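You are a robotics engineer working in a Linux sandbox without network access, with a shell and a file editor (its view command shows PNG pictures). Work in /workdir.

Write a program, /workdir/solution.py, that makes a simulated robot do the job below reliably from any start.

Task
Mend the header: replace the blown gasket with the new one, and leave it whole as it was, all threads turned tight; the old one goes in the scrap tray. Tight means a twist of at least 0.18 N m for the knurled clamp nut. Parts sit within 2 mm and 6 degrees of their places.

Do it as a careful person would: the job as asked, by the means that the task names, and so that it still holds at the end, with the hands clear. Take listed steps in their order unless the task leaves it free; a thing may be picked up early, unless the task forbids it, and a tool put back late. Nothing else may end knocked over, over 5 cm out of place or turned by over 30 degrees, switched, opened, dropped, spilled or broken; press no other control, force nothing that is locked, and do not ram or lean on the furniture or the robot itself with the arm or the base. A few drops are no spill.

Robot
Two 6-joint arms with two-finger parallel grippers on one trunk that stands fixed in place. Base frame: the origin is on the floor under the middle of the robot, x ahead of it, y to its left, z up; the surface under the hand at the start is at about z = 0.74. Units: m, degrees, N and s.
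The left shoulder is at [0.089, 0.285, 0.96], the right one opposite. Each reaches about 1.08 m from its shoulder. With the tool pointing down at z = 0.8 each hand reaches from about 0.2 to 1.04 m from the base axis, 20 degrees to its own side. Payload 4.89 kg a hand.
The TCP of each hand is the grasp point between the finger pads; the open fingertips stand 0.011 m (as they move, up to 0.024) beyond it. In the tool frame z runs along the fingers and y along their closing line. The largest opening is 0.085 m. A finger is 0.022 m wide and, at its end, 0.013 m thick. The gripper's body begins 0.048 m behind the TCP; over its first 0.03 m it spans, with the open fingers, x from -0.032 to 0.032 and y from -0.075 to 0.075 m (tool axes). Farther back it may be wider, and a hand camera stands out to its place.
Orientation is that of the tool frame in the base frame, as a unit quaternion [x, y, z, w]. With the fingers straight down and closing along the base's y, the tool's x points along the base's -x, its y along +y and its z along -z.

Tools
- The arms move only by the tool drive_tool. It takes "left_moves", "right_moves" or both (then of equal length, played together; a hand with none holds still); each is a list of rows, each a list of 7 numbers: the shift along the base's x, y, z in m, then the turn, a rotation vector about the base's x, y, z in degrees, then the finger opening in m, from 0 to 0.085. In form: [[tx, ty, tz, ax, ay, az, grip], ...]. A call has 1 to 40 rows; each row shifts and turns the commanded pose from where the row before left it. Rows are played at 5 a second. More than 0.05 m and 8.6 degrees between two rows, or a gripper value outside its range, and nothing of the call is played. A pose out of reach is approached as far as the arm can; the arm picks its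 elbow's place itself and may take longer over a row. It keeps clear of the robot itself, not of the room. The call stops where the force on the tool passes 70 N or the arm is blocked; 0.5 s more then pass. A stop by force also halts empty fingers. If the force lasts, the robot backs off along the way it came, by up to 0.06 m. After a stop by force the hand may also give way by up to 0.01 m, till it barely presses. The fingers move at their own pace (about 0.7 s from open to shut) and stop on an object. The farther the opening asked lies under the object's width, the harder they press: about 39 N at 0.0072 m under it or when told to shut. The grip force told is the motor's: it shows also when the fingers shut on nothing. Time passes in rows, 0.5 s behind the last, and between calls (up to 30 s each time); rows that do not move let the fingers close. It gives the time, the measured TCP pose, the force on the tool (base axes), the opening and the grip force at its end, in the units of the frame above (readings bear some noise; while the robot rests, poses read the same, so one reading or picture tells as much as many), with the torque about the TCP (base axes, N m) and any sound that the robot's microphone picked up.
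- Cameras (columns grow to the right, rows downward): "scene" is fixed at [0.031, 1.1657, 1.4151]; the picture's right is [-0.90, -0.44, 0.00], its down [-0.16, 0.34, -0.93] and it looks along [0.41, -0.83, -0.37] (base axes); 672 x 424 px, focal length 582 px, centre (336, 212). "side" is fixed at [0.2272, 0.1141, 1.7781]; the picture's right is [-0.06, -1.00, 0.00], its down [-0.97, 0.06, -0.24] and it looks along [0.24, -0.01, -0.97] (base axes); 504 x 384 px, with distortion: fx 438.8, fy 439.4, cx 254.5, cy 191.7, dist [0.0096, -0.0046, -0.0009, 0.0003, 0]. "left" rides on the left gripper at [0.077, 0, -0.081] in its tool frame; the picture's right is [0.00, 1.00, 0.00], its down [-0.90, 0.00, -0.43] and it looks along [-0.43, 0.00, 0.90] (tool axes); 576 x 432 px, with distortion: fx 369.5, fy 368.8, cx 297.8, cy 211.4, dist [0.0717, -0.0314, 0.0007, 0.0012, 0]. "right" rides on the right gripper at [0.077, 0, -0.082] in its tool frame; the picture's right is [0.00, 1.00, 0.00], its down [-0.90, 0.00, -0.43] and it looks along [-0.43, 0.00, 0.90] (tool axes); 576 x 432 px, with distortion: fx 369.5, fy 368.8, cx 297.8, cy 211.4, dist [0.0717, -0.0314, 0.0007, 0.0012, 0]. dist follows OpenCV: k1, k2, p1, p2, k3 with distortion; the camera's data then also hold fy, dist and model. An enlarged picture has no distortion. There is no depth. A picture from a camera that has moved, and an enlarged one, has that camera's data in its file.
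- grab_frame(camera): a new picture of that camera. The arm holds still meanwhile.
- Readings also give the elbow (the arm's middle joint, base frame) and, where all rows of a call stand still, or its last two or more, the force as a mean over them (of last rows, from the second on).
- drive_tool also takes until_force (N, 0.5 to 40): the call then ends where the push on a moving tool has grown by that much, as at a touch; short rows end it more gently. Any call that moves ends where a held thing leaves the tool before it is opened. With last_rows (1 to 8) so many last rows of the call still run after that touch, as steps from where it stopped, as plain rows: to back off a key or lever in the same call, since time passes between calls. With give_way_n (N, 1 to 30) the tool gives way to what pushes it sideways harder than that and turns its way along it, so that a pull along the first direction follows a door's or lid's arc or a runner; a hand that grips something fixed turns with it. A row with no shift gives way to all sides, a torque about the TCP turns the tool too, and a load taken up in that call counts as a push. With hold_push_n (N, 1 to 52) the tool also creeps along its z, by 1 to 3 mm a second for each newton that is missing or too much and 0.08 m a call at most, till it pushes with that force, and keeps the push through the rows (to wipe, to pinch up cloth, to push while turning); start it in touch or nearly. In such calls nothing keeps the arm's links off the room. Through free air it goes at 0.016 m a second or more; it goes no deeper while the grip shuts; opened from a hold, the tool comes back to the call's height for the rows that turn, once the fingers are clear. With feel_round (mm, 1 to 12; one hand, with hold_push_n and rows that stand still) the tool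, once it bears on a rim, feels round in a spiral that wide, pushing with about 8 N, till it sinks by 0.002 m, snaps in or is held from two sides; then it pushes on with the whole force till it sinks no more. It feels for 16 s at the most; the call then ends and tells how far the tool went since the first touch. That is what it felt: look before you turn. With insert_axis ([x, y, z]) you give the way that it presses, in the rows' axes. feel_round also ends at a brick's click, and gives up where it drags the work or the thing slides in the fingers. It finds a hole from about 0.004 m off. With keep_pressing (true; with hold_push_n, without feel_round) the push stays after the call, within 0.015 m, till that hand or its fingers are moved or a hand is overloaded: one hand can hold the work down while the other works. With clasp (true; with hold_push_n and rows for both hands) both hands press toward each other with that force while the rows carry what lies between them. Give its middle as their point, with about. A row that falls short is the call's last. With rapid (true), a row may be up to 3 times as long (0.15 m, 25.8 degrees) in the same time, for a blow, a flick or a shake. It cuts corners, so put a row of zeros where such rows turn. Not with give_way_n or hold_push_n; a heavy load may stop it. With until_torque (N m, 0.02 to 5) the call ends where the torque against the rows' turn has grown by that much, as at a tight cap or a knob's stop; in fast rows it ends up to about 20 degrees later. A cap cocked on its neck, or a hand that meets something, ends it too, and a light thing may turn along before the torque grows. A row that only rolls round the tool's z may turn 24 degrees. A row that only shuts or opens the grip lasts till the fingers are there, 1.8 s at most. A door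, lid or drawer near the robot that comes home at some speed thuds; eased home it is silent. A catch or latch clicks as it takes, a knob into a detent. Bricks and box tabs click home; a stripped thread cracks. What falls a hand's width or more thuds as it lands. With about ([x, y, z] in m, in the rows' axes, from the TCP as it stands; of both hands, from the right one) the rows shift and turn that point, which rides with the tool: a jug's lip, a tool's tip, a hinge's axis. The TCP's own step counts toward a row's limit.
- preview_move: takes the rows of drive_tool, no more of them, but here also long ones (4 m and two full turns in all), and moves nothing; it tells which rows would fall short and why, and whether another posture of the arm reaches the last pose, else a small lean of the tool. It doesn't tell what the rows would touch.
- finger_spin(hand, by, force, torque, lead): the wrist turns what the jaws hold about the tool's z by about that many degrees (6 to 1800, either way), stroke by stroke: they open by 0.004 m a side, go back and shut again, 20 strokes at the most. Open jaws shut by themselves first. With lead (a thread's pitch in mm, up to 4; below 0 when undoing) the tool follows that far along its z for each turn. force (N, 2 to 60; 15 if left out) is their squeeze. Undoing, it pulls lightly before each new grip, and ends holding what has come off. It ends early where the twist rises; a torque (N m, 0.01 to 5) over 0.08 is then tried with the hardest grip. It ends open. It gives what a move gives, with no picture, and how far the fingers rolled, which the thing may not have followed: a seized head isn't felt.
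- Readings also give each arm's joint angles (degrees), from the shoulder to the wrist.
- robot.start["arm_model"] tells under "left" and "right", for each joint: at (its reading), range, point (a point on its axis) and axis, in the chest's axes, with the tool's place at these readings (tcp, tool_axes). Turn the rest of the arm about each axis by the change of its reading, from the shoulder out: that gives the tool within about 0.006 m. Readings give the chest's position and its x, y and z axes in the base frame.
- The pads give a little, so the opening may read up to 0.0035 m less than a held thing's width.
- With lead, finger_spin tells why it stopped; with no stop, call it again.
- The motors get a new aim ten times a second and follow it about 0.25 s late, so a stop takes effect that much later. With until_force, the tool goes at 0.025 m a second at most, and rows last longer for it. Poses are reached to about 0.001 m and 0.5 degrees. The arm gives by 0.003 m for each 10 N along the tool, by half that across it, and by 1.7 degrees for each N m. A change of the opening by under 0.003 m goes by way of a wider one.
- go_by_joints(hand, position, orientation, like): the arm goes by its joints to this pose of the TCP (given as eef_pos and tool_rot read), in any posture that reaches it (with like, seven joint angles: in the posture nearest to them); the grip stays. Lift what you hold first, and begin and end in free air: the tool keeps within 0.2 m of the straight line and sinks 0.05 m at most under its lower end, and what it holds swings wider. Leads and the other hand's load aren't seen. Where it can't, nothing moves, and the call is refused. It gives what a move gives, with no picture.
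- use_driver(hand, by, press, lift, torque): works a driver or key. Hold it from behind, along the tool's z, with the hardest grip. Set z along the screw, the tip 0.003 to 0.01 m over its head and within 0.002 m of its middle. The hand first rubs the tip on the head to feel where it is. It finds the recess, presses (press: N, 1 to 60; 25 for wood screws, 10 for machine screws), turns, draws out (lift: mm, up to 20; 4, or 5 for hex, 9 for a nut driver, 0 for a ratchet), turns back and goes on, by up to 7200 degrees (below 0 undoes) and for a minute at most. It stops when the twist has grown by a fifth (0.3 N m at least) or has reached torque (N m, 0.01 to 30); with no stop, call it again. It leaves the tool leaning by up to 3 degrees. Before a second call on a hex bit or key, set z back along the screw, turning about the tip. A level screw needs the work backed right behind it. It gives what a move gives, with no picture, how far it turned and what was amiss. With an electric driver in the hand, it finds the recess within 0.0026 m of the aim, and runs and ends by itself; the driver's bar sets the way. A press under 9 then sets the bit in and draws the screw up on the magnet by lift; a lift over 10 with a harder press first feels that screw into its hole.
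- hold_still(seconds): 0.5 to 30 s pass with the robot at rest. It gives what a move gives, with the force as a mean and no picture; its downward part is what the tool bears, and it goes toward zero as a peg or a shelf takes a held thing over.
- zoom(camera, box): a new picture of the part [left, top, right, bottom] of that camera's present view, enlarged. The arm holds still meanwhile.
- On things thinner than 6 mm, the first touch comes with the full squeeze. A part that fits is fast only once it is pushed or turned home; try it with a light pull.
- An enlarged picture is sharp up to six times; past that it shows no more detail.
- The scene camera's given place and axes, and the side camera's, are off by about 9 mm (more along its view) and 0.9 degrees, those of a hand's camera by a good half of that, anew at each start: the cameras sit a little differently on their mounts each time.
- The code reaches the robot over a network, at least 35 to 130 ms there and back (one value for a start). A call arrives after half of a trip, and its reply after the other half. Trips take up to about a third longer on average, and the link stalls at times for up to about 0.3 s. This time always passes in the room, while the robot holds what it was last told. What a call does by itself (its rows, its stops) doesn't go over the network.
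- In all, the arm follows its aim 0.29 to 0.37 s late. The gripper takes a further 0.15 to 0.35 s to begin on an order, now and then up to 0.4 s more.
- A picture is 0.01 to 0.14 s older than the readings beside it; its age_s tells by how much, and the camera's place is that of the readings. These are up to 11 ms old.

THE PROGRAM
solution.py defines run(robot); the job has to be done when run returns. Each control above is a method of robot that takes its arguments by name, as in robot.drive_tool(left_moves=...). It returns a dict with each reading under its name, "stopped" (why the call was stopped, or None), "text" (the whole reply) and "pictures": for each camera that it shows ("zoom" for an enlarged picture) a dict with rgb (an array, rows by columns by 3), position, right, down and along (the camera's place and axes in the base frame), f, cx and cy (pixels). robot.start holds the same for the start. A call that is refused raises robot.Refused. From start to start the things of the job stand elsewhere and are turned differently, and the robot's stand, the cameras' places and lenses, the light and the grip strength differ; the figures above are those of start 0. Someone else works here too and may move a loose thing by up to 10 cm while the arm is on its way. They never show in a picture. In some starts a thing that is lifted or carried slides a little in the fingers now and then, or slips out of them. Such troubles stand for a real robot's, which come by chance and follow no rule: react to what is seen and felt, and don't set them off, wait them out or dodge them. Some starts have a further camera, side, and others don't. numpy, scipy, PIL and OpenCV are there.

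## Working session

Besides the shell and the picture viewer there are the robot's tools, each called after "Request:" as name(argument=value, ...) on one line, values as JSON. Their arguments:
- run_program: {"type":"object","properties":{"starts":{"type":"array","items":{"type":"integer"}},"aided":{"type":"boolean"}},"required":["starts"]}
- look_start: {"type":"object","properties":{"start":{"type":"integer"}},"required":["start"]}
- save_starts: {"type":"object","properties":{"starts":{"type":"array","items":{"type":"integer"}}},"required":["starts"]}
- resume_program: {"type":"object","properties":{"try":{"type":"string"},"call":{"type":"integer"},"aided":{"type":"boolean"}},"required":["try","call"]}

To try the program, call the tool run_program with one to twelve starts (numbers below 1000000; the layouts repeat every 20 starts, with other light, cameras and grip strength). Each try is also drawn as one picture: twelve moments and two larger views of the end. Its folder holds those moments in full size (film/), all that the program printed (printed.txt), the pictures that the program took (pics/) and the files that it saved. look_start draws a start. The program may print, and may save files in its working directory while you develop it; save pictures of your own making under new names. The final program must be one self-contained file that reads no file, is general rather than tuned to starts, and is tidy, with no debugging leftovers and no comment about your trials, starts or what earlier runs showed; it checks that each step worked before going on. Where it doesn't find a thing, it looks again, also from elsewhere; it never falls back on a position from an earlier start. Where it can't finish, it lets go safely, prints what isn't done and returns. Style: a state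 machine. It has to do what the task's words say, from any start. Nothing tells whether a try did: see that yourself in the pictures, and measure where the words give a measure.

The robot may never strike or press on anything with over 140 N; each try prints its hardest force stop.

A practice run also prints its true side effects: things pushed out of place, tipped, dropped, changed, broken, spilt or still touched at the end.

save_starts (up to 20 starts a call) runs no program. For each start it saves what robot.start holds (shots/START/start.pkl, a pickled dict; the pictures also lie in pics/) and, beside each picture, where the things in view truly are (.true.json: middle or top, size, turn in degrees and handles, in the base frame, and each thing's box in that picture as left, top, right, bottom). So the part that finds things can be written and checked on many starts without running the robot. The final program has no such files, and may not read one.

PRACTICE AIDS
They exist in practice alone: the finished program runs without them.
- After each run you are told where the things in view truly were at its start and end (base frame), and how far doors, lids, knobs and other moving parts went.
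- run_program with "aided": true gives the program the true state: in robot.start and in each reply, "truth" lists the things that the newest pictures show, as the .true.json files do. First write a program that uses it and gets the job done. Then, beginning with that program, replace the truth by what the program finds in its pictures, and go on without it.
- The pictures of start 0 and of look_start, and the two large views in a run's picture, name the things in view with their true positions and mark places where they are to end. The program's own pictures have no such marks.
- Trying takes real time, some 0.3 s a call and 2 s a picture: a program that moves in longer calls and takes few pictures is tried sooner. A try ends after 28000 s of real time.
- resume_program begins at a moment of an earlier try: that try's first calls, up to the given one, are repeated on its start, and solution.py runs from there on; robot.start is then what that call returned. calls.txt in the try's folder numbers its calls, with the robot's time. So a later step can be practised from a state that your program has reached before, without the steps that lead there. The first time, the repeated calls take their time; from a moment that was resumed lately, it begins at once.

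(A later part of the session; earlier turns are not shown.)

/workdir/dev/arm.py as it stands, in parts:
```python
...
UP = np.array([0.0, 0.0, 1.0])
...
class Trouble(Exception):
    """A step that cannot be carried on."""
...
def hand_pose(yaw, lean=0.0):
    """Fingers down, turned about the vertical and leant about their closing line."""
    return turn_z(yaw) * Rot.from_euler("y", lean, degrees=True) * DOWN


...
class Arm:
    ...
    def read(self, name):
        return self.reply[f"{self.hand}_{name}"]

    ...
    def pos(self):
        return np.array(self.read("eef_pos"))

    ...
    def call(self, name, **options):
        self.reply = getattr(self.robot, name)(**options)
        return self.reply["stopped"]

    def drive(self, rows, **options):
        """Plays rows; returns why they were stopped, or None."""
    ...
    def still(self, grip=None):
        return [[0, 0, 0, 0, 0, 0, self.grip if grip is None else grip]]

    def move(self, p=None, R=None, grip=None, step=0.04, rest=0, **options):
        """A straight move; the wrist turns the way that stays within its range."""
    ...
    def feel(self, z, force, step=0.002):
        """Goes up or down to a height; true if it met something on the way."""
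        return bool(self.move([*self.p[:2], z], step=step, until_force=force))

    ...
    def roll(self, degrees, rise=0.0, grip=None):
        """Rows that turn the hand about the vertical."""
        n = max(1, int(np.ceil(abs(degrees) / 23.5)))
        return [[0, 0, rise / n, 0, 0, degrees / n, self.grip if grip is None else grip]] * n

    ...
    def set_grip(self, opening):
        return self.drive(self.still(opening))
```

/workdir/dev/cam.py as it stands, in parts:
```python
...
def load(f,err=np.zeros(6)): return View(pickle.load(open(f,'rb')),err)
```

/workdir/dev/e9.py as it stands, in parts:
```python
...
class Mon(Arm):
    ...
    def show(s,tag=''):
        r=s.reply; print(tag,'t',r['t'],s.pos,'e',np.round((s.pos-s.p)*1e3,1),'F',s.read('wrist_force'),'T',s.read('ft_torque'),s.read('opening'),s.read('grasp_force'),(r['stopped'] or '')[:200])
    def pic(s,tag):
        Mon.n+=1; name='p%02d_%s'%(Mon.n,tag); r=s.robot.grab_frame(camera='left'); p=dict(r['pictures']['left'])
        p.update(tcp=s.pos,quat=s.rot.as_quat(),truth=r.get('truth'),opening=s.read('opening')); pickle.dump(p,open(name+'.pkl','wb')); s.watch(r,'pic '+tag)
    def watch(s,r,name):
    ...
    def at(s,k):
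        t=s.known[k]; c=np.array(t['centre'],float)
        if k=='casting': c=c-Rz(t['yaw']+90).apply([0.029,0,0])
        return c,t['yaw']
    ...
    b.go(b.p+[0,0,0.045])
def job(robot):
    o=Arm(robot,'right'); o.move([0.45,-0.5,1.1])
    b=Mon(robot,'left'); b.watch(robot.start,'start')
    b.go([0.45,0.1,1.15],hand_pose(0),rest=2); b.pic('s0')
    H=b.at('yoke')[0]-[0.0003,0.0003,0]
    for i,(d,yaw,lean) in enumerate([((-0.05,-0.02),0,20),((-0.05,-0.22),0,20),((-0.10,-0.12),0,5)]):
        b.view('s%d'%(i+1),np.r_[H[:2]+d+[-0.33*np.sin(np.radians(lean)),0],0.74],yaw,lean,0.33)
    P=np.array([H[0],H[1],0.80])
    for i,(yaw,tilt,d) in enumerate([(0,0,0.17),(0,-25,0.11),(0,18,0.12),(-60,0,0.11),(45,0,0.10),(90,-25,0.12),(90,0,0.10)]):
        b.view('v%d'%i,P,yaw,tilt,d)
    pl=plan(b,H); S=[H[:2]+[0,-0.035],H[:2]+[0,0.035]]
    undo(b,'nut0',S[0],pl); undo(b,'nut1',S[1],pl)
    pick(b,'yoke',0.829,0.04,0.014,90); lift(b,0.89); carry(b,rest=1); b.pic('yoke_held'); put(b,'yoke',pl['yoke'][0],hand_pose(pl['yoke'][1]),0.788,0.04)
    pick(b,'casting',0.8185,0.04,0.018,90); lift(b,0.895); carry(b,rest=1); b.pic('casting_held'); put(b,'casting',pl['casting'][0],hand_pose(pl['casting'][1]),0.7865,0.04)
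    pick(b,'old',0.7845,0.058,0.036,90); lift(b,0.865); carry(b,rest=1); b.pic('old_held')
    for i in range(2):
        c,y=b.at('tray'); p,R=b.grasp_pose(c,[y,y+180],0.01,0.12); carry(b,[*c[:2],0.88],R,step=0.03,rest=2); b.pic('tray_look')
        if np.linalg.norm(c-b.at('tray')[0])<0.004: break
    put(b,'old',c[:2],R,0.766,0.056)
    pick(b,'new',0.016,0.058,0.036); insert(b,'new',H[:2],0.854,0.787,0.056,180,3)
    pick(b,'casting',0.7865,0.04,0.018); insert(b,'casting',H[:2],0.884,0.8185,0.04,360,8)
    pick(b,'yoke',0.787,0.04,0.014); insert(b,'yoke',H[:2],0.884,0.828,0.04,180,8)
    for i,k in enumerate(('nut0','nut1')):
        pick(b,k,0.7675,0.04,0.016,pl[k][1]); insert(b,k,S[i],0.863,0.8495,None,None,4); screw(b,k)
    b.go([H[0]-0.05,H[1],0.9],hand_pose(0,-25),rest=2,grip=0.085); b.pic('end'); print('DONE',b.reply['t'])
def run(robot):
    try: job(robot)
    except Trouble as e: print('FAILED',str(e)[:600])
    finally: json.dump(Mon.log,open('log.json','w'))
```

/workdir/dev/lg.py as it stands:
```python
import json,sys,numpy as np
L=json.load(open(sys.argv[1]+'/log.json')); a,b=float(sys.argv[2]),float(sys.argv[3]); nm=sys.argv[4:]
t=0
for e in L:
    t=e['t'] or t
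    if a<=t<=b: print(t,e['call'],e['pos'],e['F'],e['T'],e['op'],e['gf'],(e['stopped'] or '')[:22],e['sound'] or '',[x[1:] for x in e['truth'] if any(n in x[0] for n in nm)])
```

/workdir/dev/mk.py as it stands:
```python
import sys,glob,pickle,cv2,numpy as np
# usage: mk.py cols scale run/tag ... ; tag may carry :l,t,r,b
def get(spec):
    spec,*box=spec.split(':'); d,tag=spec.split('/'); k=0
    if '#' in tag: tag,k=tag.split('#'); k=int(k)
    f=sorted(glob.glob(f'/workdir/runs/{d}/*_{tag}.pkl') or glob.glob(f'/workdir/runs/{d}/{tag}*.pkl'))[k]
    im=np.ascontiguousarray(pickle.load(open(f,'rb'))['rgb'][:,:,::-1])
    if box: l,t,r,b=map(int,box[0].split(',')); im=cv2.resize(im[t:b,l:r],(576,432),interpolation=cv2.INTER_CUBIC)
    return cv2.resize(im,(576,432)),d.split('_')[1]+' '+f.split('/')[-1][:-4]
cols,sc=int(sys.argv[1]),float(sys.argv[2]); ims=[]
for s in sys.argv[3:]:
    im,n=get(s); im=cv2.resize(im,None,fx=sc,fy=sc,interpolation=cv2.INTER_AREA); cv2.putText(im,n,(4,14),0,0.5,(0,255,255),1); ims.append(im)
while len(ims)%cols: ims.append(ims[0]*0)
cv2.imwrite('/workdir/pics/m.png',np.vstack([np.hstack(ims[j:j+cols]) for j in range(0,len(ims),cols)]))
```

View /workdir/pics/m.png

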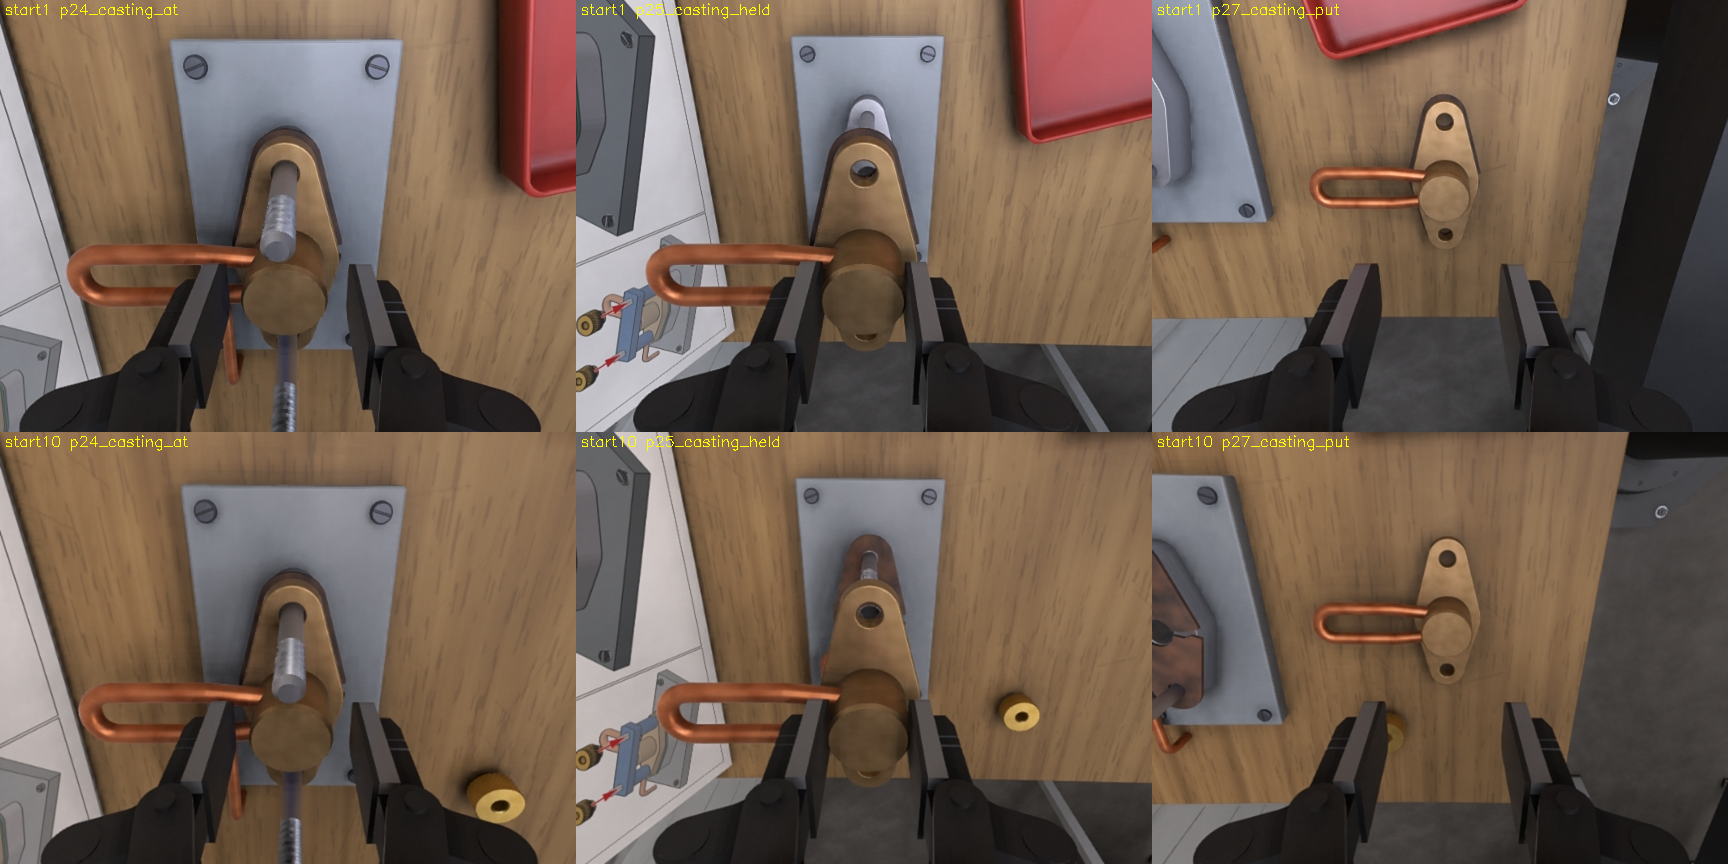

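```bash
cd /workdir && python3 - <<'E'
s=open('dev/e9.py').read()
open('dev/mon.py','w').write(s[:s.index('def job(robot)')]+'''
def run(robot):
    try: job(robot)
    except Trouble as e: print('FAILED',str(e)[:600])
    finally: json.dump(Mon.log,open('log.json','w'))
''')
E
cat > dev/e10.py <<'E'
def job(robot):
    b=Mon(robot,'left'); b.grip=0.018; b.R=hand_pose(90); b.watch(robot.start,'start'); b.pic('a')
    def st(tag): b.show(tag); print('   ',b.at('casting'),b.known['casting']['tilt'],b.at('old'),b.known['old']['tilt'])
    xy=[0.2772,0.1235]
    def test(tag):
        b.feel(0.803,20,0.003); st('LIFT after '+tag)
        if b.at('old')[0][2]<0.745: b.pic('free'); raise Trouble('free')
        b.feel(0.78,4,0.0015)
    b.move([*xy,0.895],step=0.03); b.move([*xy,0.803],step=0.02); b.feel(0.78,4,0.0015); st('touch'); test('touch')
    b.move(b.p-UP*0.003,step=0.001,rest=2); st('press10'); test('press10')
    b.move(b.p-UP*0.003,step=0.001,rest=2)
    for i in range(3): b.move(b.p+[0,0.002,0],step=0.001,rest=2); st('slide')
    test('slide10')
    b.move(b.p-UP*0.008,step=0.001,rest=2); st('press25'); test('press25')
    b.move(b.p-UP*0.008,step=0.001,rest=2)
    for i in range(3): b.drive(b.roll(3)+b.still()*2); st('twist')
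    test('twist25')
    b.move(b.p-UP*0.008,step=0.001,rest=2)
    for i in range(4): b.move(b.p-[0,0.002,0],step=0.001,rest=2); st('slide')
    test('slide25')
E
cat dev/arm.py dev/mon.py dev/e10.py > solution.py && python3 -c "import solution"
```

```text
(no output)
```

Request:
resume_program(try="013_start1", call=114, aided=true)

```text
start 1: the program ran to its end; ended at 318 s after 31 calls; force stops 0; side effects: wh header is still touched; picture: runs/014_start1/film.png
truly, at the start (base frame, m): new gasket middle [0.471, -0.12, 0.759], turned -86.0 degrees; header casting middle [0.456, 0.075, 0.788], turned -90.0 degrees; clamp yoke middle [0.427, 0.075, 0.798], turned -90.0 degrees; knurled clamp nut middle [0.427, 0.11, 0.823], turned -90.0 degrees; knurled clamp nut middle [0.427, 0.04, 0.823], turned -90.0 degrees; blown gasket middle [0.427, 0.075, 0.771], turned -90.0 degrees; scrap tray top [0.302, -0.021, 0.744], turned -76.0 degrees; wet header leaflet middle [0.626, 0.003, 0.873], turned -92.0 degrees; gasket rest middle [0.471, -0.12, 0.749], turned -86.0 degrees; whistle leaflet middle [0.631, -0.435, 0.873], turned -90.0 degrees; whistle lever middle [0.333, -0.309, 0.764], turned -90.0 degrees; scrap tray middle [0.302, -0.021, 0.751], turned -76.0 degrees; valve spring middle [0.263, -0.26, 0.759], turned -90.0 degrees; steel ball middle [0.263, -0.31, 0.761], turned -90.0 degrees; acorn nut middle [0.339, -0.413, 0.763], turned -90.0 degrees
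truly, at the end (base frame, m): new gasket middle [0.471, -0.12, 0.759], turned -86.0 degrees; header casting middle [0.306, 0.124, 0.756], turned -84.0 degrees; clamp yoke middle [0.376, -0.15, 0.757], turned -90.0 degrees; knurled clamp nut middle [0.276, -0.134, 0.748], turned 37.0 degrees; knurled clamp nut middle [0.453, -0.21, 0.748], turned 43.0 degrees; blown gasket middle [0.427, 0.075, 0.771], turned -90.0 degrees; scrap tray top [0.302, -0.021, 0.744], turned -76.0 degrees; scrap tray middle [0.302, -0.021, 0.751], turned -76.0 degrees; gasket rest middle [0.471, -0.12, 0.749], turned -86.0 degrees; whistle leaflet middle [0.631, -0.435, 0.873], turned -90.0 degrees; whistle bell middle [0.333, -0.535, 0.773], turned -90.0 degrees; spacer sleeve middle [0.333, -0.47, 0.771], turned -90.0 degrees; wet header leaflet middle [0.626, 0.003, 0.873], turned -92.0 degrees; acorn nut middle [0.339, -0.413, 0.763], turned -90.0 degrees; valve bonnet middle [0.263, -0.485, 0.768], turned -90.0 degrees; valve spring middle [0.263, -0.26, 0.759], turned -90.0 degrees
[0.277, 0.129, 0.774]), -90.0) 0 (array([0.427, 0.075, 0.771]), -90.0) 0
MOVED 288.4 casting [0.306, 0.129, 0.774] -90.0 -> [0.306, 0.129, 0.756] -90.0 0 hand [0.277 0.129 0.786]
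twist t 292.7 [0.2774 0.1285 0.7853] e [ 0.2 -1.   7.3] F [-4.1, 2.0, 19.8] T [0.05, 0.13, -0.14] 0.028 31.7 
    (array([0.27700442, 0.12849388, 0.756     ]), -89.0) 0 (array([0.427, 0.075, 0.771]), -90.0) 0
twist t 294.1 [0.2782 0.1283 0.7851] e [ 1.  -1.2  7.1] F [-1.2, 1.2, 18.0] T [0.01, 0.01, -0.27] 0.028 32.1 
    (array([0.27803974, 0.12848226, 0.756     ]), -87.0) 0 (array([0.427, 0.075, 0.771]), -90.0) 0
twist t 295.4 [0.2788 0.1278 0.7849] e [ 1.6 -1.7  6.9] F [1.0, -0.4, 18.9] T [0.02, -0.12, -0.3] 0.028 31.4 
    (array([0.27915887, 0.12796867, 0.756     ]), -84.0) 0 (array([0.427, 0.075, 0.771]), -90.0) 0
MOVED 297.9 casting [0.308, 0.131, 0.756] -84.0 -> [0.306, 0.133, 0.774] -84.0 1 hand [0.278 0.13  0.803]
LIFT after twist25 t 297.9 [0.2776 0.1295 0.8029] e [ 0.4  0.  -0.1] F [0.3, -0.2, -3.6] T [0.0, 0.05, -0.01] 0.028 31.9 
    (array([0.27715887, 0.12996867, 0.774     ]), -84.0) 1 (array([0.427, 0.075, 0.771]), -90.0) 0
MOVED 301.5 casting [0.306, 0.133, 0.774] -84.0 -> [0.305, 0.133, 0.756] -84.0 1 hand [0.276 0.129 0.785]
slide t 306.2 [0.2767 0.1285 0.7849] e [-0.5  1.   7.8] F [-5.7, 7.0, 20.6] T [0.1, -0.21, 0.07] 0.028 31.5 
    (array([0.27715887, 0.12896867, 0.756     ]), -84.0) 0 (array([0.427, 0.075, 0.771]), -90.0) 0
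slide t 307.9 [0.2777 0.1266 0.785 ] e [0.5 1.1 7.9] F [-3.1, 7.4, 19.1] T [0.11, -0.16, -0.06] 0.028 32.0 
    (array([0.27815887, 0.12696867, 0.756     ]), -84.0) 0 (array([0.427, 0.075, 0.771]), -90.0) 0
slide t 309.7 [0.2782 0.1241 0.785 ] e [1.  0.6 7.9] F [-2.1, 8.8, 19.7] T [0.15, -0.2, 0.12] 0.028 31.6 
    (array([0.27815887, 0.12496867, 0.756     ]), -84.0) 0 (array([0.427, 0.075, 0.771]), -90.0) 0
slide t 311.4 [0.2783 0.1224 0.785 ] e [1.1 0.9 7.9] F [0.2, 7.6, 19.7] T [0.15, -0.05, 0.12] 0.028 31.9 
    (array([0.27815887, 0.12296867, 0.756     ]), -84.0) 0 (array([0.427, 0.075, 0.771]), -90.0) 0
MOVED 313.9 casting [0.307, 0.126, 0.756] -84.0 -> [0.305, 0.124, 0.774] -84.0 1 hand [0.277 0.12  0.803]
LIFT after slide25 t 313.9 [0.2766 0.1205 0.8034] e [-0.6 -1.   0.4] F [-0.3, -0.7, -3.4] T [-0.03, 0.04, -0.03] 0.028 31.7 
    (array([0.27615887, 0.12096867, 0.774     ]), -84.0) 1 (array([0.427, 0.075, 0.771]), -90.0) 0
MOVED 317.8 casting [0.305, 0.124, 0.774] -84.0 -> [0.306, 0.124, 0.756] -84.0 1 hand [0.278 0.121 0.785]
```

```bash
cd /workdir && head -8 runs/014_start1/printed.txt | cut -c1-200; python3 dev/lg.py runs/014_start1 0 256 blown casting | cut -c1-220; sed -n 108,118p runs/014_start1/calls.txt; for s in 1 2 3 4 5 6 7 8 9 10 11 12; do python3 - <<E
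import json
L=json.load(open('runs/013_start$s/log.json'))
i=[k for k,e in enumerate(L) if e['call']=='pic casting_at'][0]
print($s,[(e['pos'],e['F'],[x[1] for x in e['truth'] if 'blown' in x[0]]) for e in (L[i+1],L[i+3])])
E
done; python3 dev/mk.py 2 1 014_start1/a 013_start1/casting_held
```

```text
MOVED 247.7 casting [0.455, 0.075, 0.866] -90.0 -> [0.306, 0.123, 0.865] -90.0 0 hand [0.277 0.123 0.894]
MOVED 249.4 casting [0.306, 0.123, 0.865] -90.0 -> [0.307, 0.123, 0.774] -90.0 0 hand [0.278 0.123 0.803]
MOVED 253.0 casting [0.307, 0.123, 0.774] -90.0 -> [0.306, 0.123, 0.757] -90.0 0 hand [0.277 0.123 0.786]
touch t 253.0 [0.2769 0.1227 0.7861] e [-0.3 -0.8  0. ] F [-0.3, 0.5, -2.8] T [-0.01, 0.02, -0.01] 0.028 32.0 stopped in row 15 (left hand): the force on the tool changed by as much as was asked; the 
    (array([0.277, 0.123, 0.757]), -90.0) 0 (array([0.427, 0.075, 0.771]), -90.0) 0
MOVED 254.9 casting [0.306, 0.123, 0.757] -90.0 -> [0.306, 0.124, 0.774] -90.0 0 hand [0.277 0.124 0.803]
LIFT after touch t 254.9 [0.277  0.1239 0.8029] e [-0.2  0.4 -0.1] F [-0.3, 0.2, -3.6] T [-0.03, 0.04, 0.0] 0.028 31.2 
    (array([0.277, 0.124, 0.774]), -90.0) 0 (array([0.427, 0.075, 0.771]), -90.0) 0
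245.6 start [0.4264, 0.0754, 0.8949] [0.2, 0.3, -2.8] [0.0, -0.03, -0.01] 0.028 31.7   [[[0.455, 0.075, 0.866], -90.0, 0], [[0.427, 0.075, 0.771], -90.0, 0]]
245.6 pic a [0.4264, 0.0754, 0.8949] [0.2, 0.3, -2.8] [0.0, -0.03, -0.01] 0.028 31.7   [[[0.455, 0.075, 0.866], -90.0, 0], [[0.427, 0.075, 0.771], -90.0, 0]]
247.7 drive_tool [0.2771, 0.1231, 0.8942] [-0.9, 0.3, -3.4] [-0.01, 0.01, 0.02] 0.028 31.6   [[[0.306, 0.123, 0.865], -90.0, 0], [[0.427, 0.075, 0.771], -90.0, 0]]
249.4 drive_tool [0.2776, 0.1232, 0.8033] [0.6, -0.1, -4.1] [0.01, 0.02, -0.01] 0.028 31.4   [[[0.307, 0.123, 0.774], -90.0, 0], [[0.427, 0.075, 0.771], -90.0, 0]]
253.0 drive_tool [0.2769, 0.1227, 0.7861] [-0.3, 0.5, -2.8] [-0.01, 0.02, -0.01] 0.028 32.0 stopped in row 15 (lef  [[[0.306, 0.123, 0.757], -90.0, 0], [[0.427, 0.075, 0.771], -90.0, 0]]
254.9 drive_tool [0.277, 0.1239, 0.8029] [-0.3, 0.2, -3.6] [-0.03, 0.04, 0.0] 0.028 31.2   [[[0.306, 0.124, 0.774], -90.0, 0], [[0.427, 0.075, 0.771], -90.0, 0]]
108 237.2 s drive_tool
109 238.1 s drive_tool
110 239.1 s drive_tool
111 239.1 s grab_frame
112 240.5 s drive_tool
113 244.4 s drive_tool
114 245.6 s drive_tool
115 245.7 s grab_frame
116 247.7 s drive_tool
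117 249.4 s drive_tool
118 253.0 s drive_tool
1 [([0.4262, 0.0749, 0.818], [1.9, 0.2, -0.3], [[0.427, 0.075, 0.771]]), ([0.4263, 0.0753, 0.8956], [-0.6, 0.0, -3.3], [[0.427, 0.075, 0.848]])]
2 [([0.5266, 0.1247, 0.8185], [-0.7, 0.4, 0.6], [[0.527, 0.125, 0.771]]), ([0.527, 0.1248, 0.894], [-0.5, -0.1, -4.1], [[0.527, 0.125, 0.846]])]
3 [([0.5263, 0.1252, 0.8201], [1.9, -0.4, -0.2], [[0.527, 0.125, 0.771]]), ([0.5264, 0.124, 0.8937], [-0.3, -0.8, -2.4], [[0.527, 0.125, 0.771]])]
4 [([0.6265, 0.0746, 0.8184], [-0.6, -0.3, 0.2], [[0.627, 0.075, 0.771]]), ([0.6264, 0.0744, 0.8941], [0.6, -0.6, -3.0], [[0.627, 0.075, 0.846]])]
5 [([0.6274, 0.0749, 0.8188], [-1.7, -0.2, -0.1], [[0.627, 0.075, 0.771]]), ([0.6275, 0.0747, 0.8935], [0.1, -0.2, -2.8], [[0.627, 0.075, 0.846]])]
6 [([0.577, 0.1747, 0.8186], [-1.5, -0.3, -0.3], [[0.577, 0.175, 0.771]]), ([0.5767, 0.1752, 0.8943], [-0.2, -0.3, -3.4], [[0.577, 0.175, 0.847]])]
7 [([0.5275, 0.0248, 0.818], [-0.6, 0.7, -0.8], [[0.528, 0.025, 0.771]]), ([0.5272, 0.0245, 0.8951], [-0.1, -0.1, -2.8], [[0.527, 0.024, 0.771]])]
8 [([0.5267, 0.0749, 0.8188], [-0.4, 0.4, -0.6], [[0.527, 0.075, 0.771]]), ([0.5269, 0.0751, 0.8949], [0.5, -0.7, -3.2], [[0.527, 0.075, 0.847]])]
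9 [([0.4266, 0.0754, 0.8179], [-1.1, 0.4, 0.1], [[0.427, 0.075, 0.771]]), ([0.427, 0.0742, 0.8941], [0.1, 0.1, -3.8], [[0.427, 0.075, 0.771]])]
10 [([0.5266, 0.1746, 0.8181], [0.8, 1.4, 0.0], [[0.526, 0.175, 0.771]]), ([0.5262, 0.1748, 0.8955], [-0.5, -0.4, -3.0], [[0.527, 0.175, 0.771]])]
11 [([0.4267, 0.075, 0.8183], [-0.7, 0.4, 0.2], [[0.427, 0.075, 0.771]]), ([0.4269, 0.0748, 0.896], [-1.0, 0.6, -3.5], [[0.427, 0.074, 0.771]])]
12 [([0.8772, 0.1252, 0.8185], [0.3, -1.4, -0.5], [[0.877, 0.125, 0.771]]), ([0.8768, 0.1249, 0.894], [0.3, 0.0, -3.0], [[0.876, 0.125, 0.771]])]
```

View /workdir/pics/m.png

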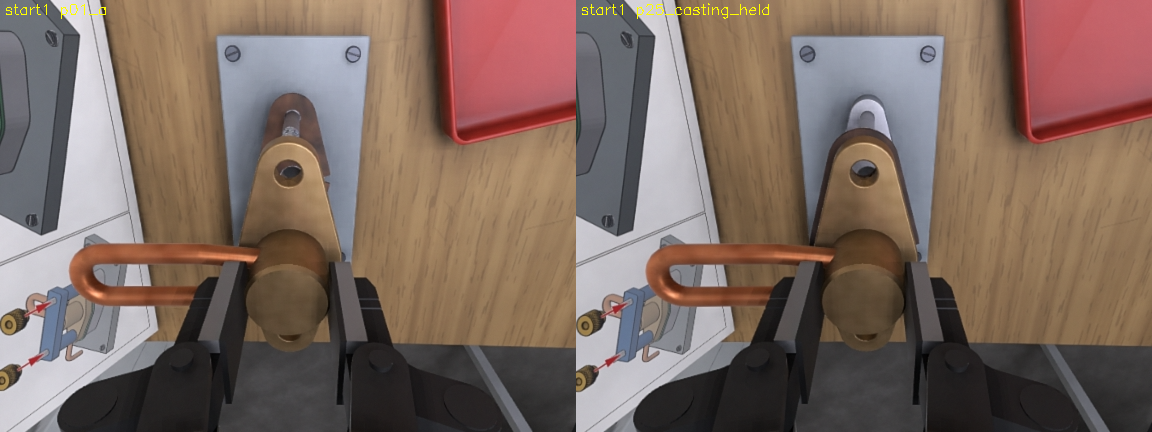

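```bash
cd /workdir && cat > dev/e10.py <<'E'
def job(robot):
    b=Mon(robot,'left'); b.grip=0.04; b.R=hand_pose(90); b.watch(robot.start,'start')
    def st(tag): print(tag,b.pos,b.read('wrist_force'),b.read('ft_torque'),b.known['casting']['centre'],b.known['casting']['yaw'],b.known['casting']['tilt'],b.known['old']['centre'],b.known['old']['yaw'],b.known['old']['tilt'])
    import builtins; pr=builtins.print; builtins.print=lambda *a,**k: None if a and a[0] in('MOVED','SLIDE') else pr(*a,**k)
    st('0'); b.set_grip(0.018); st('shut'); z=b.p[2]
    for trial in range(2):
        for dz in (1,1,2,4,8,8,8,8,8,8,8,8):
            b.move(b.p+UP*dz/1000,step=0.005); st('up')
        b.feel(z-0.005,6,0.003); st('down')
        if b.pos[2]>z+0.004: return
        b.move(b.p-UP*0.004,step=0.002,rest=3); st('pressed'); b.move(b.p+UP*0.004,step=0.002)
E
cat dev/arm.py dev/mon.py dev/e10.py > solution.py && python3 -c "import solution"
```

```text
(no output)
```

Request:
resume_program(try="013_start1", call=111, aided=true)

```text
start 1: the program ran to its end; ended at 285 s after 31 calls; force stops 0; side effects: wh header is still touched; picture: runs/015_start1/film.png
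truly, at the start (base frame, m): new gasket middle [0.471, -0.12, 0.759], turned -86.0 degrees; header casting middle [0.456, 0.075, 0.788], turned -90.0 degrees; clamp yoke middle [0.427, 0.075, 0.798], turned -90.0 degrees; knurled clamp nut middle [0.427, 0.11, 0.823], turned -90.0 degrees; knurled clamp nut middle [0.427, 0.04, 0.823], turned -90.0 degrees; blown gasket middle [0.427, 0.075, 0.771], turned -90.0 degrees; scrap tray top [0.302, -0.021, 0.744], turned -76.0 degrees; wet header leaflet middle [0.626, 0.003, 0.873], turned -92.0 degrees; gasket rest middle [0.471, -0.12, 0.749], turned -86.0 degrees; whistle leaflet middle [0.631, -0.435, 0.873], turned -90.0 degrees; whistle lever middle [0.333, -0.309, 0.764], turned -90.0 degrees; scrap tray middle [0.302, -0.021, 0.751], turned -76.0 degrees; valve spring middle [0.263, -0.26, 0.759], turned -90.0 degrees; steel ball middle [0.263, -0.31, 0.761], turned -90.0 degrees; acorn nut middle [0.339, -0.413, 0.763], turned -90.0 degrees
truly, at the end (base frame, m): new gasket middle [0.471, -0.12, 0.759], turned -86.0 degrees; header casting middle [0.455, 0.075, 0.788], turned -90.0 degrees; clamp yoke middle [0.376, -0.15, 0.757], turned -90.0 degrees; knurled clamp nut middle [0.276, -0.134, 0.748], turned 37.0 degrees; knurled clamp nut middle [0.453, -0.21, 0.748], turned 43.0 degrees; blown gasket middle [0.426, 0.075, 0.771], turned -90.0 degrees; scrap tray top [0.302, -0.021, 0.744], turned -76.0 degrees; scrap tray middle [0.302, -0.021, 0.751], turned -76.0 degrees; wet header leaflet middle [0.626, 0.003, 0.873], turned -92.0 degrees; gasket rest middle [0.471, -0.12, 0.749], turned -86.0 degrees; whistle leaflet middle [0.631, -0.435, 0.873], turned -90.0 degrees; whistle bell middle [0.333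, -0.535, 0.773], turned -90.0 degrees; spacer sleeve middle [0.333, -0.47, 0.771], turned -90.0 degrees; acorn nut middle [0.339, -0.413, 0.763], turned -90.0 degrees; valve spring middle [0.263, -0.26, 0.759], turned -90.0 degrees; valve bonnet middle [0.263, -0.485, 0.768], turned -90.0 degrees
5, 0.771] -90.0 0
up [0.4265 0.0754 0.8662] [-0.3, 0.1, -3.0] [-0.01, 0.04, -0.01] [0.456, 0.075, 0.837] -90.0 0 [0.426, 0.075, 0.771] -90.0 0
up [0.4263 0.0752 0.8747] [-0.9, 0.3, -2.2] [-0.01, 0.0, -0.01] [0.455, 0.075, 0.845] -90.0 0 [0.426, 0.075, 0.771] -90.0 0
up [0.4259 0.0753 0.8828] [0.7, 0.1, -2.8] [0.02, 0.03, 0.0] [0.455, 0.076, 0.853] -90.0 0 [0.426, 0.075, 0.771] -90.0 0
up [0.4266 0.0753 0.89  ] [-0.2, 0.3, -3.3] [0.04, 0.02, 0.02] [0.456, 0.075, 0.861] -90.0 0 [0.426, 0.075, 0.771] -90.0 0
down [0.4264 0.0755 0.8178] [0.4, -0.3, -3.0] [-0.01, 0.03, -0.01] [0.455, 0.075, 0.788] -90.0 0 [0.426, 0.075, 0.771] -90.0 0
pressed [0.4265 0.0752 0.8178] [-1.7, 1.6, 8.0] [0.1, 0.08, -0.06] [0.455, 0.075, 0.788] -90.0 0 [0.426, 0.075, 0.771] -90.0 0
up [0.4272 0.0746 0.8188] [-0.3, 0.7, -2.8] [0.0, 0.02, 0.0] [0.456, 0.075, 0.789] -90.0 0 [0.426, 0.075, 0.771] -90.0 0
up [0.4262 0.0754 0.8205] [1.0, -0.2, -3.3] [0.0, 0.02, 0.01] [0.455, 0.075, 0.791] -90.0 0 [0.426, 0.075, 0.771] -90.0 0
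up [0.4264 0.0752 0.8225] [0.1, 0.0, -3.0] [0.0, 0.05, 0.01] [0.455, 0.075, 0.793] -90.0 0 [0.426, 0.075, 0.771] -90.0 0
up [0.4264 0.0751 0.8264] [0.0, 0.2, -3.1] [0.01, 0.02, 0.03] [0.455, 0.075, 0.797] -90.0 0 [0.426, 0.075, 0.771] -90.0 0
up [0.4265 0.0753 0.8343] [0.4, -0.4, -3.7] [-0.03, 0.05, -0.02] [0.456, 0.075, 0.805] -90.0 0 [0.426, 0.075, 0.771] -90.0 0
up [0.4265 0.0753 0.8418] [0.8, 0.4, -3.4] [0.03, 0.03, -0.02] [0.455, 0.075, 0.813] -90.0 0 [0.426, 0.075, 0.771] -90.0 0
up [0.4266 0.0754 0.8494] [-1.3, -0.1, -3.5] [-0.01, 0.05, -0.02] [0.455, 0.075, 0.82] -90.0 0 [0.426, 0.075, 0.771] -90.0 0
up [0.4265 0.0744 0.8577] [-0.6, -0.5, -3.7] [0.02, 0.0, -0.02] [0.456, 0.074, 0.828] -90.0 0 [0.426, 0.075, 0.771] -90.0 0
up [0.4269 0.0754 0.8656] [-1.0, 0.9, -3.5] [-0.01, 0.02, -0.01] [0.456, 0.075, 0.836] -90.0 0 [0.426, 0.075, 0.771] -90.0 0
up [0.427  0.0754 0.8736] [-0.1, 0.4, -3.4] [0.01, 0.04, 0.01] [0.456, 0.075, 0.844] -90.0 0 [0.426, 0.075, 0.771] -90.0 0
up [0.4258 0.0749 0.8816] [0.4, -0.1, -3.0] [-0.01, -0.01, -0.01] [0.455, 0.075, 0.852] -90.0 0 [0.426, 0.075, 0.771] -90.0 0
up [0.4263 0.0746 0.8895] [-0.1, -0.3, -4.2] [0.02, -0.02, -0.01] [0.455, 0.075, 0.86] -90.0 0 [0.426, 0.075, 0.771] -90.0 0
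down [0.4265 0.0755 0.8177] [-0.2, -1.2, -3.6] [0.0, 0.02, 0.04] [0.456, 0.076, 0.788] -90.0 0 [0.426, 0.075, 0.771] -90.0 0
pressed [0.4266 0.0755 0.8177] [-3.0, 2.5, 8.4] [0.11, 0.13, -0.02] [0.456, 0.076, 0.788] -90.0 0 [0.426, 0.075, 0.771] -90.0 0
```

```bash
cd /workdir && head -12 runs/015_start1/printed.txt
```

```text
0 [0.4259 0.0749 0.8178] [-0.1, -1.1, -0.4] [0.0, -0.01, 0.02] [0.456, 0.075, 0.788] -90.0 0 [0.427, 0.075, 0.771] -90.0 0
shut [0.4263 0.0749 0.8179] [2.3, 0.2, -0.3] [-0.03, -0.02, 0.01] [0.455, 0.075, 0.788] -90.0 0 [0.426, 0.075, 0.771] -90.0 0
up [0.4263 0.0749 0.8179] [1.0, -0.6, -1.8] [-0.01, 0.0, 0.01] [0.455, 0.075, 0.788] -90.0 0 [0.426, 0.075, 0.771] -90.0 0
up [0.4262 0.0749 0.8186] [0.8, 0.2, -3.1] [0.02, 0.0, -0.03] [0.455, 0.075, 0.789] -90.0 0 [0.426, 0.075, 0.772] -90.0 0
up [0.4265 0.0748 0.8204] [0.5, -0.7, -4.1] [0.05, 0.03, 0.03] [0.455, 0.075, 0.791] -90.0 0 [0.426, 0.075, 0.772] -90.0 3
up [0.4262 0.075  0.8252] [-1.4, 0.1, -3.2] [0.02, 0.05, 0.03] [0.455, 0.075, 0.796] -90.0 0 [0.426, 0.075, 0.771] -90.0 0
up [0.4265 0.075  0.8338] [0.3, 0.4, -2.9] [0.02, 0.04, -0.01] [0.456, 0.075, 0.804] -90.0 0 [0.426, 0.075, 0.771] -90.0 0
up [0.4266 0.0755 0.8426] [0.3, 0.5, -3.2] [0.03, 0.03, -0.01] [0.456, 0.076, 0.813] -90.0 0 [0.426, 0.075, 0.771] -90.0 0
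up [0.4264 0.0755 0.8506] [0.7, 0.4, -3.0] [0.01, 0.02, -0.01] [0.456, 0.076, 0.821] -90.0 0 [0.426, 0.075, 0.771] -90.0 0
up [0.4265 0.0751 0.8579] [0.2, -0.1, -2.8] [0.02, 0.02, 0.01] [0.456, 0.075, 0.829] -90.0 0 [0.426, 0.075, 0.771] -90.0 0
up [0.4265 0.0754 0.8662] [-0.3, 0.1, -3.0] [-0.01, 0.04, -0.01] [0.456, 0.075, 0.837] -90.0 0 [0.426, 0.075, 0.771] -90.0 0
up [0.4263 0.0752 0.8747] [-0.9, 0.3, -2.2] [-0.01, 0.0, -0.01] [0.455, 0.075, 0.845] -90.0 0 [0.426, 0.075, 0.771] -90.0 0
```

```bash
cd /workdir && cat > dev/e10.py <<'E'
def job(robot):
    b=Mon(robot,'left'); b.grip=0.04; b.R=hand_pose(90); b.watch(robot.start,'start')
    def st(tag): print(tag,b.pos,b.read('wrist_force'),b.read('ft_torque')[2],b.known['casting']['centre'],b.known['casting']['yaw'],b.known['casting']['tilt'],b.known['old']['centre'],b.known['old']['yaw'],b.known['old']['tilt']); return b.known['old']['centre'][2]>0.775
    import builtins; pr=builtins.print; builtins.print=lambda *a,**k: None if a and a[0] in('MOVED','SLIDE') else pr(*a,**k)
    b.set_grip(0.018); z=b.p[2]
    for trial in range(4):
        b.feel(z+0.025,14,0.005)
        if st('up'):
            b.pic('stuck'); b.call('hold_still',seconds=3); st('still')
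            for a in (1.5,3):
                b.drive(b.roll(a)+b.roll(-2*a)+b.roll(a)+b.still())
                if not st('twist %.1f'%a): break
            else:
                for d in (0.0015,0.003):
                    b.drive([[0,d,0,0,0,0,0.018],[0,-2*d,0,0,0,0,0.018],[0,d,0,0,0,0,0.018]]+b.still())
                    if not st('shift'): break
        b.feel(z-0.005,6,0.003)
        b.move(b.p-UP*0.008,step=0.002,rest=3); st('pressed'); b.move(b.p+UP*0.008,step=0.002)
E
cat dev/arm.py dev/mon.py dev/e10.py > solution.py && python3 -c "import solution"
```

```text
(no output)
```

Request:
resume_program(try="013_start1", call=111, aided=true)

```text
start 1: the program ran to its end; ended at 306 s after 35 calls; force stops 0; side effects: wh header is still touched; picture: runs/016_start1/film.png
truly, at the start (base frame, m): new gasket middle [0.471, -0.12, 0.759], turned -86.0 degrees; header casting middle [0.456, 0.075, 0.788], turned -90.0 degrees; clamp yoke middle [0.427, 0.075, 0.798], turned -90.0 degrees; knurled clamp nut middle [0.427, 0.11, 0.823], turned -90.0 degrees; knurled clamp nut middle [0.427, 0.04, 0.823], turned -90.0 degrees; blown gasket middle [0.427, 0.075, 0.771], turned -90.0 degrees; scrap tray top [0.302, -0.021, 0.744], turned -76.0 degrees; wet header leaflet middle [0.626, 0.003, 0.873], turned -92.0 degrees; gasket rest middle [0.471, -0.12, 0.749], turned -86.0 degrees; whistle leaflet middle [0.631, -0.435, 0.873], turned -90.0 degrees; whistle lever middle [0.333, -0.309, 0.764], turned -90.0 degrees; scrap tray middle [0.302, -0.021, 0.751], turned -76.0 degrees; valve spring middle [0.263, -0.26, 0.759], turned -90.0 degrees; steel ball middle [0.263, -0.31, 0.761], turned -90.0 degrees; acorn nut middle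 [0.339, -0.413, 0.763], turned -90.0 degrees
truly, at the end (base frame, m): new gasket middle [0.471, -0.12, 0.759], turned -86.0 degrees; header casting middle [0.455, 0.076, 0.788], turned -90.0 degrees; clamp yoke middle [0.376, -0.15, 0.757], turned -90.0 degrees; knurled clamp nut middle [0.276, -0.134, 0.748], turned 37.0 degrees; knurled clamp nut middle [0.453, -0.21, 0.748], turned 43.0 degrees; blown gasket middle [0.426, 0.075, 0.771], turned -90.0 degrees; scrap tray top [0.302, -0.021, 0.744], turned -76.0 degrees; scrap tray middle [0.302, -0.021, 0.751], turned -76.0 degrees; wet header leaflet middle [0.626, 0.003, 0.873], turned -92.0 degrees; gasket rest middle [0.471, -0.12, 0.749], turned -86.0 degrees; whistle leaflet middle [0.631, -0.435, 0.873], turned -90.0 degrees; whistle bell middle [0.333, -0.535, 0.773], turned -90.0 degrees; spacer sleeve middle [0.333, -0.47, 0.771], turned -90.0 degrees; acorn nut middle [0.339, -0.413, 0.763], turned -90.0 degrees; valve spring middle [0.263, -0.26, 0.759], turned -90.0 degrees; valve bonnet middle [0.263, -0.485, 0.768], turned -90.0 degrees
90.0 0
pressed [0.4263 0.075  0.8177] [-3.1, 2.3, 17.2] 0.03 [0.455, 0.075, 0.788] -90.0 0 [0.427, 0.075, 0.771] -90.0 0
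up [0.4263 0.0752 0.8431] [0.7, 0.4, -3.1] -0.02 [0.455, 0.075, 0.814] -90.0 0 [0.426, 0.075, 0.796] -90.0 0
still [0.4263 0.0752 0.843 ] [0.8, 0.3, -3.6] 0.04 [0.455, 0.075, 0.813] -90.0 0 [0.426, 0.075, 0.796] -90.0 0
twist 1.5 [0.4267 0.0752 0.8429] [-0.4, -0.5, -3.9] -0.04 [0.456, 0.075, 0.813] -90.0 0 [0.427, 0.075, 0.796] -90.0 0
twist 3.0 [0.4271 0.0751 0.8434] [0.2, 0.3, -2.6] 0.01 [0.456, 0.075, 0.814] -90.0 0 [0.427, 0.075, 0.796] -90.0 0
shift [0.4267 0.0746 0.8425] [0.3, -0.1, -3.4] 0.0 [0.456, 0.075, 0.813] -90.0 0 [0.427, 0.075, 0.795] -90.0 0
shift [0.4272 0.0752 0.8432] [0.3, -0.2, -3.8] 0.03 [0.456, 0.075, 0.814] -90.0 0 [0.427, 0.075, 0.796] -90.0 0
pressed [0.4267 0.075  0.8178] [-3.2, 2.9, 17.8] 0.04 [0.456, 0.075, 0.788] -90.0 0 [0.427, 0.075, 0.771] -90.0 0
up [0.4266 0.0751 0.8424] [-0.2, 0.1, -3.8] -0.02 [0.456, 0.075, 0.813] -90.0 0 [0.427, 0.075, 0.796] -90.0 0
still [0.4266 0.0751 0.8423] [-0.1, 0.1, -3.7] 0.01 [0.456, 0.075, 0.813] -90.0 0 [0.427, 0.075, 0.795] -90.0 0
twist 1.5 [0.4265 0.0746 0.8422] [0.4, 0.1, -3.2] 0.03 [0.456, 0.075, 0.813] -90.0 0 [0.427, 0.075, 0.795] -90.0 0
twist 3.0 [0.4265 0.0748 0.8421] [0.0, 0.3, -3.4] -0.03 [0.456, 0.075, 0.813] -90.0 0 [0.427, 0.075, 0.795] -90.0 0
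shift [0.427  0.0746 0.8421] [-0.5, 0.4, -3.3] 0.01 [0.456, 0.075, 0.813] -90.0 0 [0.427, 0.074, 0.795] -90.0 0
shift [0.4272 0.0752 0.8429] [0.3, -0.2, -3.0] -0.03 [0.456, 0.075, 0.814] -90.0 0 [0.427, 0.075, 0.796] -90.0 0
pressed [0.4264 0.0747 0.8179] [-4.8, 2.4, 15.8] -0.06 [0.456, 0.075, 0.788] -90.0 0 [0.427, 0.074, 0.771] -90.0 0
up [0.4265 0.0754 0.8423] [0.5, -0.3, -4.3] -0.01 [0.455, 0.075, 0.813] -90.0 0 [0.427, 0.075, 0.796] -90.0 0
still [0.4266 0.0754 0.8425] [-0.9, 0.1, -3.2] 0.01 [0.456, 0.075, 0.813] -90.0 0 [0.427, 0.075, 0.796] -90.0 0
twist 1.5 [0.4267 0.0754 0.8424] [-0.8, 0.2, -3.0] -0.01 [0.456, 0.075, 0.813] -90.0 0 [0.427, 0.075, 0.796] -90.0 0
twist 3.0 [0.4263 0.0751 0.8426] [2.2, -0.7, -2.8] -0.02 [0.455, 0.075, 0.813] -90.0 0 [0.426, 0.075, 0.796] -90.0 0
shift [0.4264 0.0752 0.8421] [1.8, -0.7, -3.7] -0.02 [0.455, 0.075, 0.813] -90.0 0 [0.426, 0.075, 0.795] -90.0 0
shift [0.4273 0.0754 0.8417] [0.6, 0.1, -3.4] -0.01 [0.456, 0.075, 0.812] -90.0 0 [0.427, 0.075, 0.795] -90.0 0
pressed [0.4264 0.0753 0.8178] [-4.8, 2.9, 18.0] -0.03 [0.455, 0.076, 0.788] -90.0 0 [0.426, 0.075, 0.771] -90.0 0
```

```bash
cd /workdir && head -9 runs/016_start1/printed.txt; cat > dev/e10.py <<'E'
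def job(robot):
    b=Mon(robot,'left'); b.grip=0.04; b.R=hand_pose(90); b.watch(robot.start,'start')
    def st(tag,chk=True):
        c,o=b.known['casting'],b.known['old']
        print(tag,b.pos,b.read('wrist_force'),b.read('ft_torque')[2],b.at('casting')[0].round(3),c['yaw'],c['tilt'],o['centre'],o['yaw'],o['tilt'])
        if chk and c['centre'][2]-o['centre'][2]>0.021: raise Trouble('free after '+tag)
    import builtins; pr=builtins.print; builtins.print=lambda *a,**k: None if a and a[0] in('MOVED','SLIDE') else pr(*a,**k)
    b.set_grip(0.018); z=b.p[2]
    b.feel(z+0.025,14,0.005); st('up')
    for i,box in enumerate(([200,100,400,250],)):
        r=robot.zoom(camera='left',box=box); cv2.imwrite('z%d.png'%i,r['pictures']['zoom']['rgb'][:,:,::-1])
    def slow(tag):
        z1=b.p[2]
        for dz in (1,1,1,1,2,4,8): b.move(b.p+UP*dz/1000,step=0.005)
        st(tag)
    b.feel(z-0.005,6,0.003); slow('slow lift')
    b.feel(z-0.005,6,0.003); b.move(b.p-UP*0.007,step=0.002); b.drive(b.roll(2)+b.roll(-4)+b.roll(4)+b.roll(-4)+b.roll(2)); st('twisted',0); b.move(b.p+UP*0.007,step=0.002); slow('seat twist')
    b.feel(0.895,14,0.005); st('off')
    xy=[0.2772,0.1235]
    def test(tag):
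        b.feel(0.803,20,0.003); st('LIFT after '+tag); b.feel(0.78,4,0.0015)
    b.move([*xy,0.895],step=0.03); b.move([*xy,0.803],step=0.02); b.feel(0.78,4,0.0015); test('touch')
    b.move(b.p-UP*0.003,step=0.001,rest=2)
    for i in range(2): b.move(b.p+[0,0.004,0],step=0.001,rest=2); st('slide',0)
    test('slide10')
    b.move(b.p-UP*0.008,step=0.001,rest=2)
    for i in range(2): b.drive(b.roll(5)+b.still()*2); st('twist',0)
    test('twist25')
    b.move(b.p-UP*0.012,step=0.001,rest=2)
    for i in range(2): b.move(b.p-[0,0.005,0],step=0.001,rest=2); st('slide',0)
    test('slide35')
E
cat dev/arm.py dev/mon.py dev/e10.py > solution.py && python3 -c "import solution"
```

```text
up [0.4262 0.075  0.8432] [-0.3, 1.4, -3.4] -0.01 [0.455, 0.075, 0.814] -90.0 0 [0.427, 0.075, 0.771] -90.0 0
pressed [0.4263 0.075  0.8177] [-3.1, 2.3, 17.2] 0.03 [0.455, 0.075, 0.788] -90.0 0 [0.427, 0.075, 0.771] -90.0 0
up [0.4263 0.0752 0.8431] [0.7, 0.4, -3.1] -0.02 [0.455, 0.075, 0.814] -90.0 0 [0.426, 0.075, 0.796] -90.0 0
still [0.4263 0.0752 0.843 ] [0.8, 0.3, -3.6] 0.04 [0.455, 0.075, 0.813] -90.0 0 [0.426, 0.075, 0.796] -90.0 0
twist 1.5 [0.4267 0.0752 0.8429] [-0.4, -0.5, -3.9] -0.04 [0.456, 0.075, 0.813] -90.0 0 [0.427, 0.075, 0.796] -90.0 0
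twist 3.0 [0.4271 0.0751 0.8434] [0.2, 0.3, -2.6] 0.01 [0.456, 0.075, 0.814] -90.0 0 [0.427, 0.075, 0.796] -90.0 0
shift [0.4267 0.0746 0.8425] [0.3, -0.1, -3.4] 0.0 [0.456, 0.075, 0.813] -90.0 0 [0.427, 0.075, 0.795] -90.0 0
shift [0.4272 0.0752 0.8432] [0.3, -0.2, -3.8] 0.03 [0.456, 0.075, 0.814] -90.0 0 [0.427, 0.075, 0.796] -90.0 0
pressed [0.4267 0.075  0.8178] [-3.2, 2.9, 17.8] 0.04 [0.456, 0.075, 0.788] -90.0 0 [0.427, 0.075, 0.771] -90.0 0
```

Request:
resume_program(try="013_start1", call=111, aided=true)

```text
start 1: the program ran to its end; ended at 242 s after 2 calls; force stops 0; side effects: wh header is still touched; picture: runs/017_start1/film.png
truly, at the start (base frame, m): new gasket middle [0.471, -0.12, 0.759], turned -86.0 degrees; header casting middle [0.456, 0.075, 0.788], turned -90.0 degrees; clamp yoke middle [0.427, 0.075, 0.798], turned -90.0 degrees; knurled clamp nut middle [0.427, 0.11, 0.823], turned -90.0 degrees; knurled clamp nut middle [0.427, 0.04, 0.823], turned -90.0 degrees; blown gasket middle [0.427, 0.075, 0.771], turned -90.0 degrees; scrap tray top [0.302, -0.021, 0.744], turned -76.0 degrees; wet header leaflet middle [0.626, 0.003, 0.873], turned -92.0 degrees; gasket rest middle [0.471, -0.12, 0.749], turned -86.0 degrees; whistle leaflet middle [0.631, -0.435, 0.873], turned -90.0 degrees; whistle lever middle [0.333, -0.309, 0.764], turned -90.0 degrees; scrap tray middle [0.302, -0.021, 0.751], turned -76.0 degrees; valve spring middle [0.263, -0.26, 0.759], turned -90.0 degrees; steel ball middle [0.263, -0.31, 0.761], turned -90.0 degrees; acorn nut middle [0.339, -0.413, 0.763], turned -90.0 degrees
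truly, at the end (base frame, m): new gasket middle [0.471, -0.12, 0.759], turned -86.0 degrees; header casting middle [0.455, 0.075, 0.814], turned -90.0 degrees; clamp yoke middle [0.376, -0.15, 0.757], turned -90.0 degrees; knurled clamp nut middle [0.276, -0.134, 0.748], turned 37.0 degrees; knurled clamp nut middle [0.453, -0.21, 0.748], turned 43.0 degrees; blown gasket middle [0.427, 0.075, 0.771], turned -90.0 degrees; scrap tray top [0.302, -0.021, 0.744], turned -76.0 degrees; scrap tray middle [0.302, -0.021, 0.751], turned -76.0 degrees; wet header leaflet middle [0.626, 0.003, 0.873], turned -92.0 degrees; gasket rest middle [0.471, -0.12, 0.749], turned -86.0 degrees; whistle leaflet middle [0.631, -0.435, 0.873], turned -90.0 degrees; whistle bell middle [0.333, -0.535, 0.773], turned -90.0 degrees; spacer sleeve middle [0.333, -0.47, 0.771], turned -90.0 degrees; acorn nut middle [0.339, -0.413, 0.763], turned -90.0 degrees; valve bonnet middle [0.263, -0.485, 0.768], turned -90.0 degrees; valve spring middle [0.263, -0.26, 0.759], turned -90.0 degrees
up [0.4262 0.075  0.8432] [-0.3, 1.4, -3.4] -0.01 [0.426 0.075 0.814] -90.0 0 [0.427, 0.075, 0.771] -90.0 0
FAILED free after up
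```

```bash
cd /workdir && python3 - <<'E'
s=open('dev/e10.py').read()
s=s.replace("    b.feel(z+0.025,14,0.005); st('up')\n","    b.feel(z+0.025,14,0.005); b.feel(z-0.005,6,0.003); b.move(b.p-UP*0.008,step=0.002,rest=3); b.move(b.p+UP*0.008,step=0.002)\n    b.feel(z+0.025,14,0.005); st('up')\n")
open('dev/e10.py','w').write(s)
E
cat dev/arm.py dev/mon.py dev/e10.py > solution.py && python3 -c "import solution"
```

```text
(no output)
```

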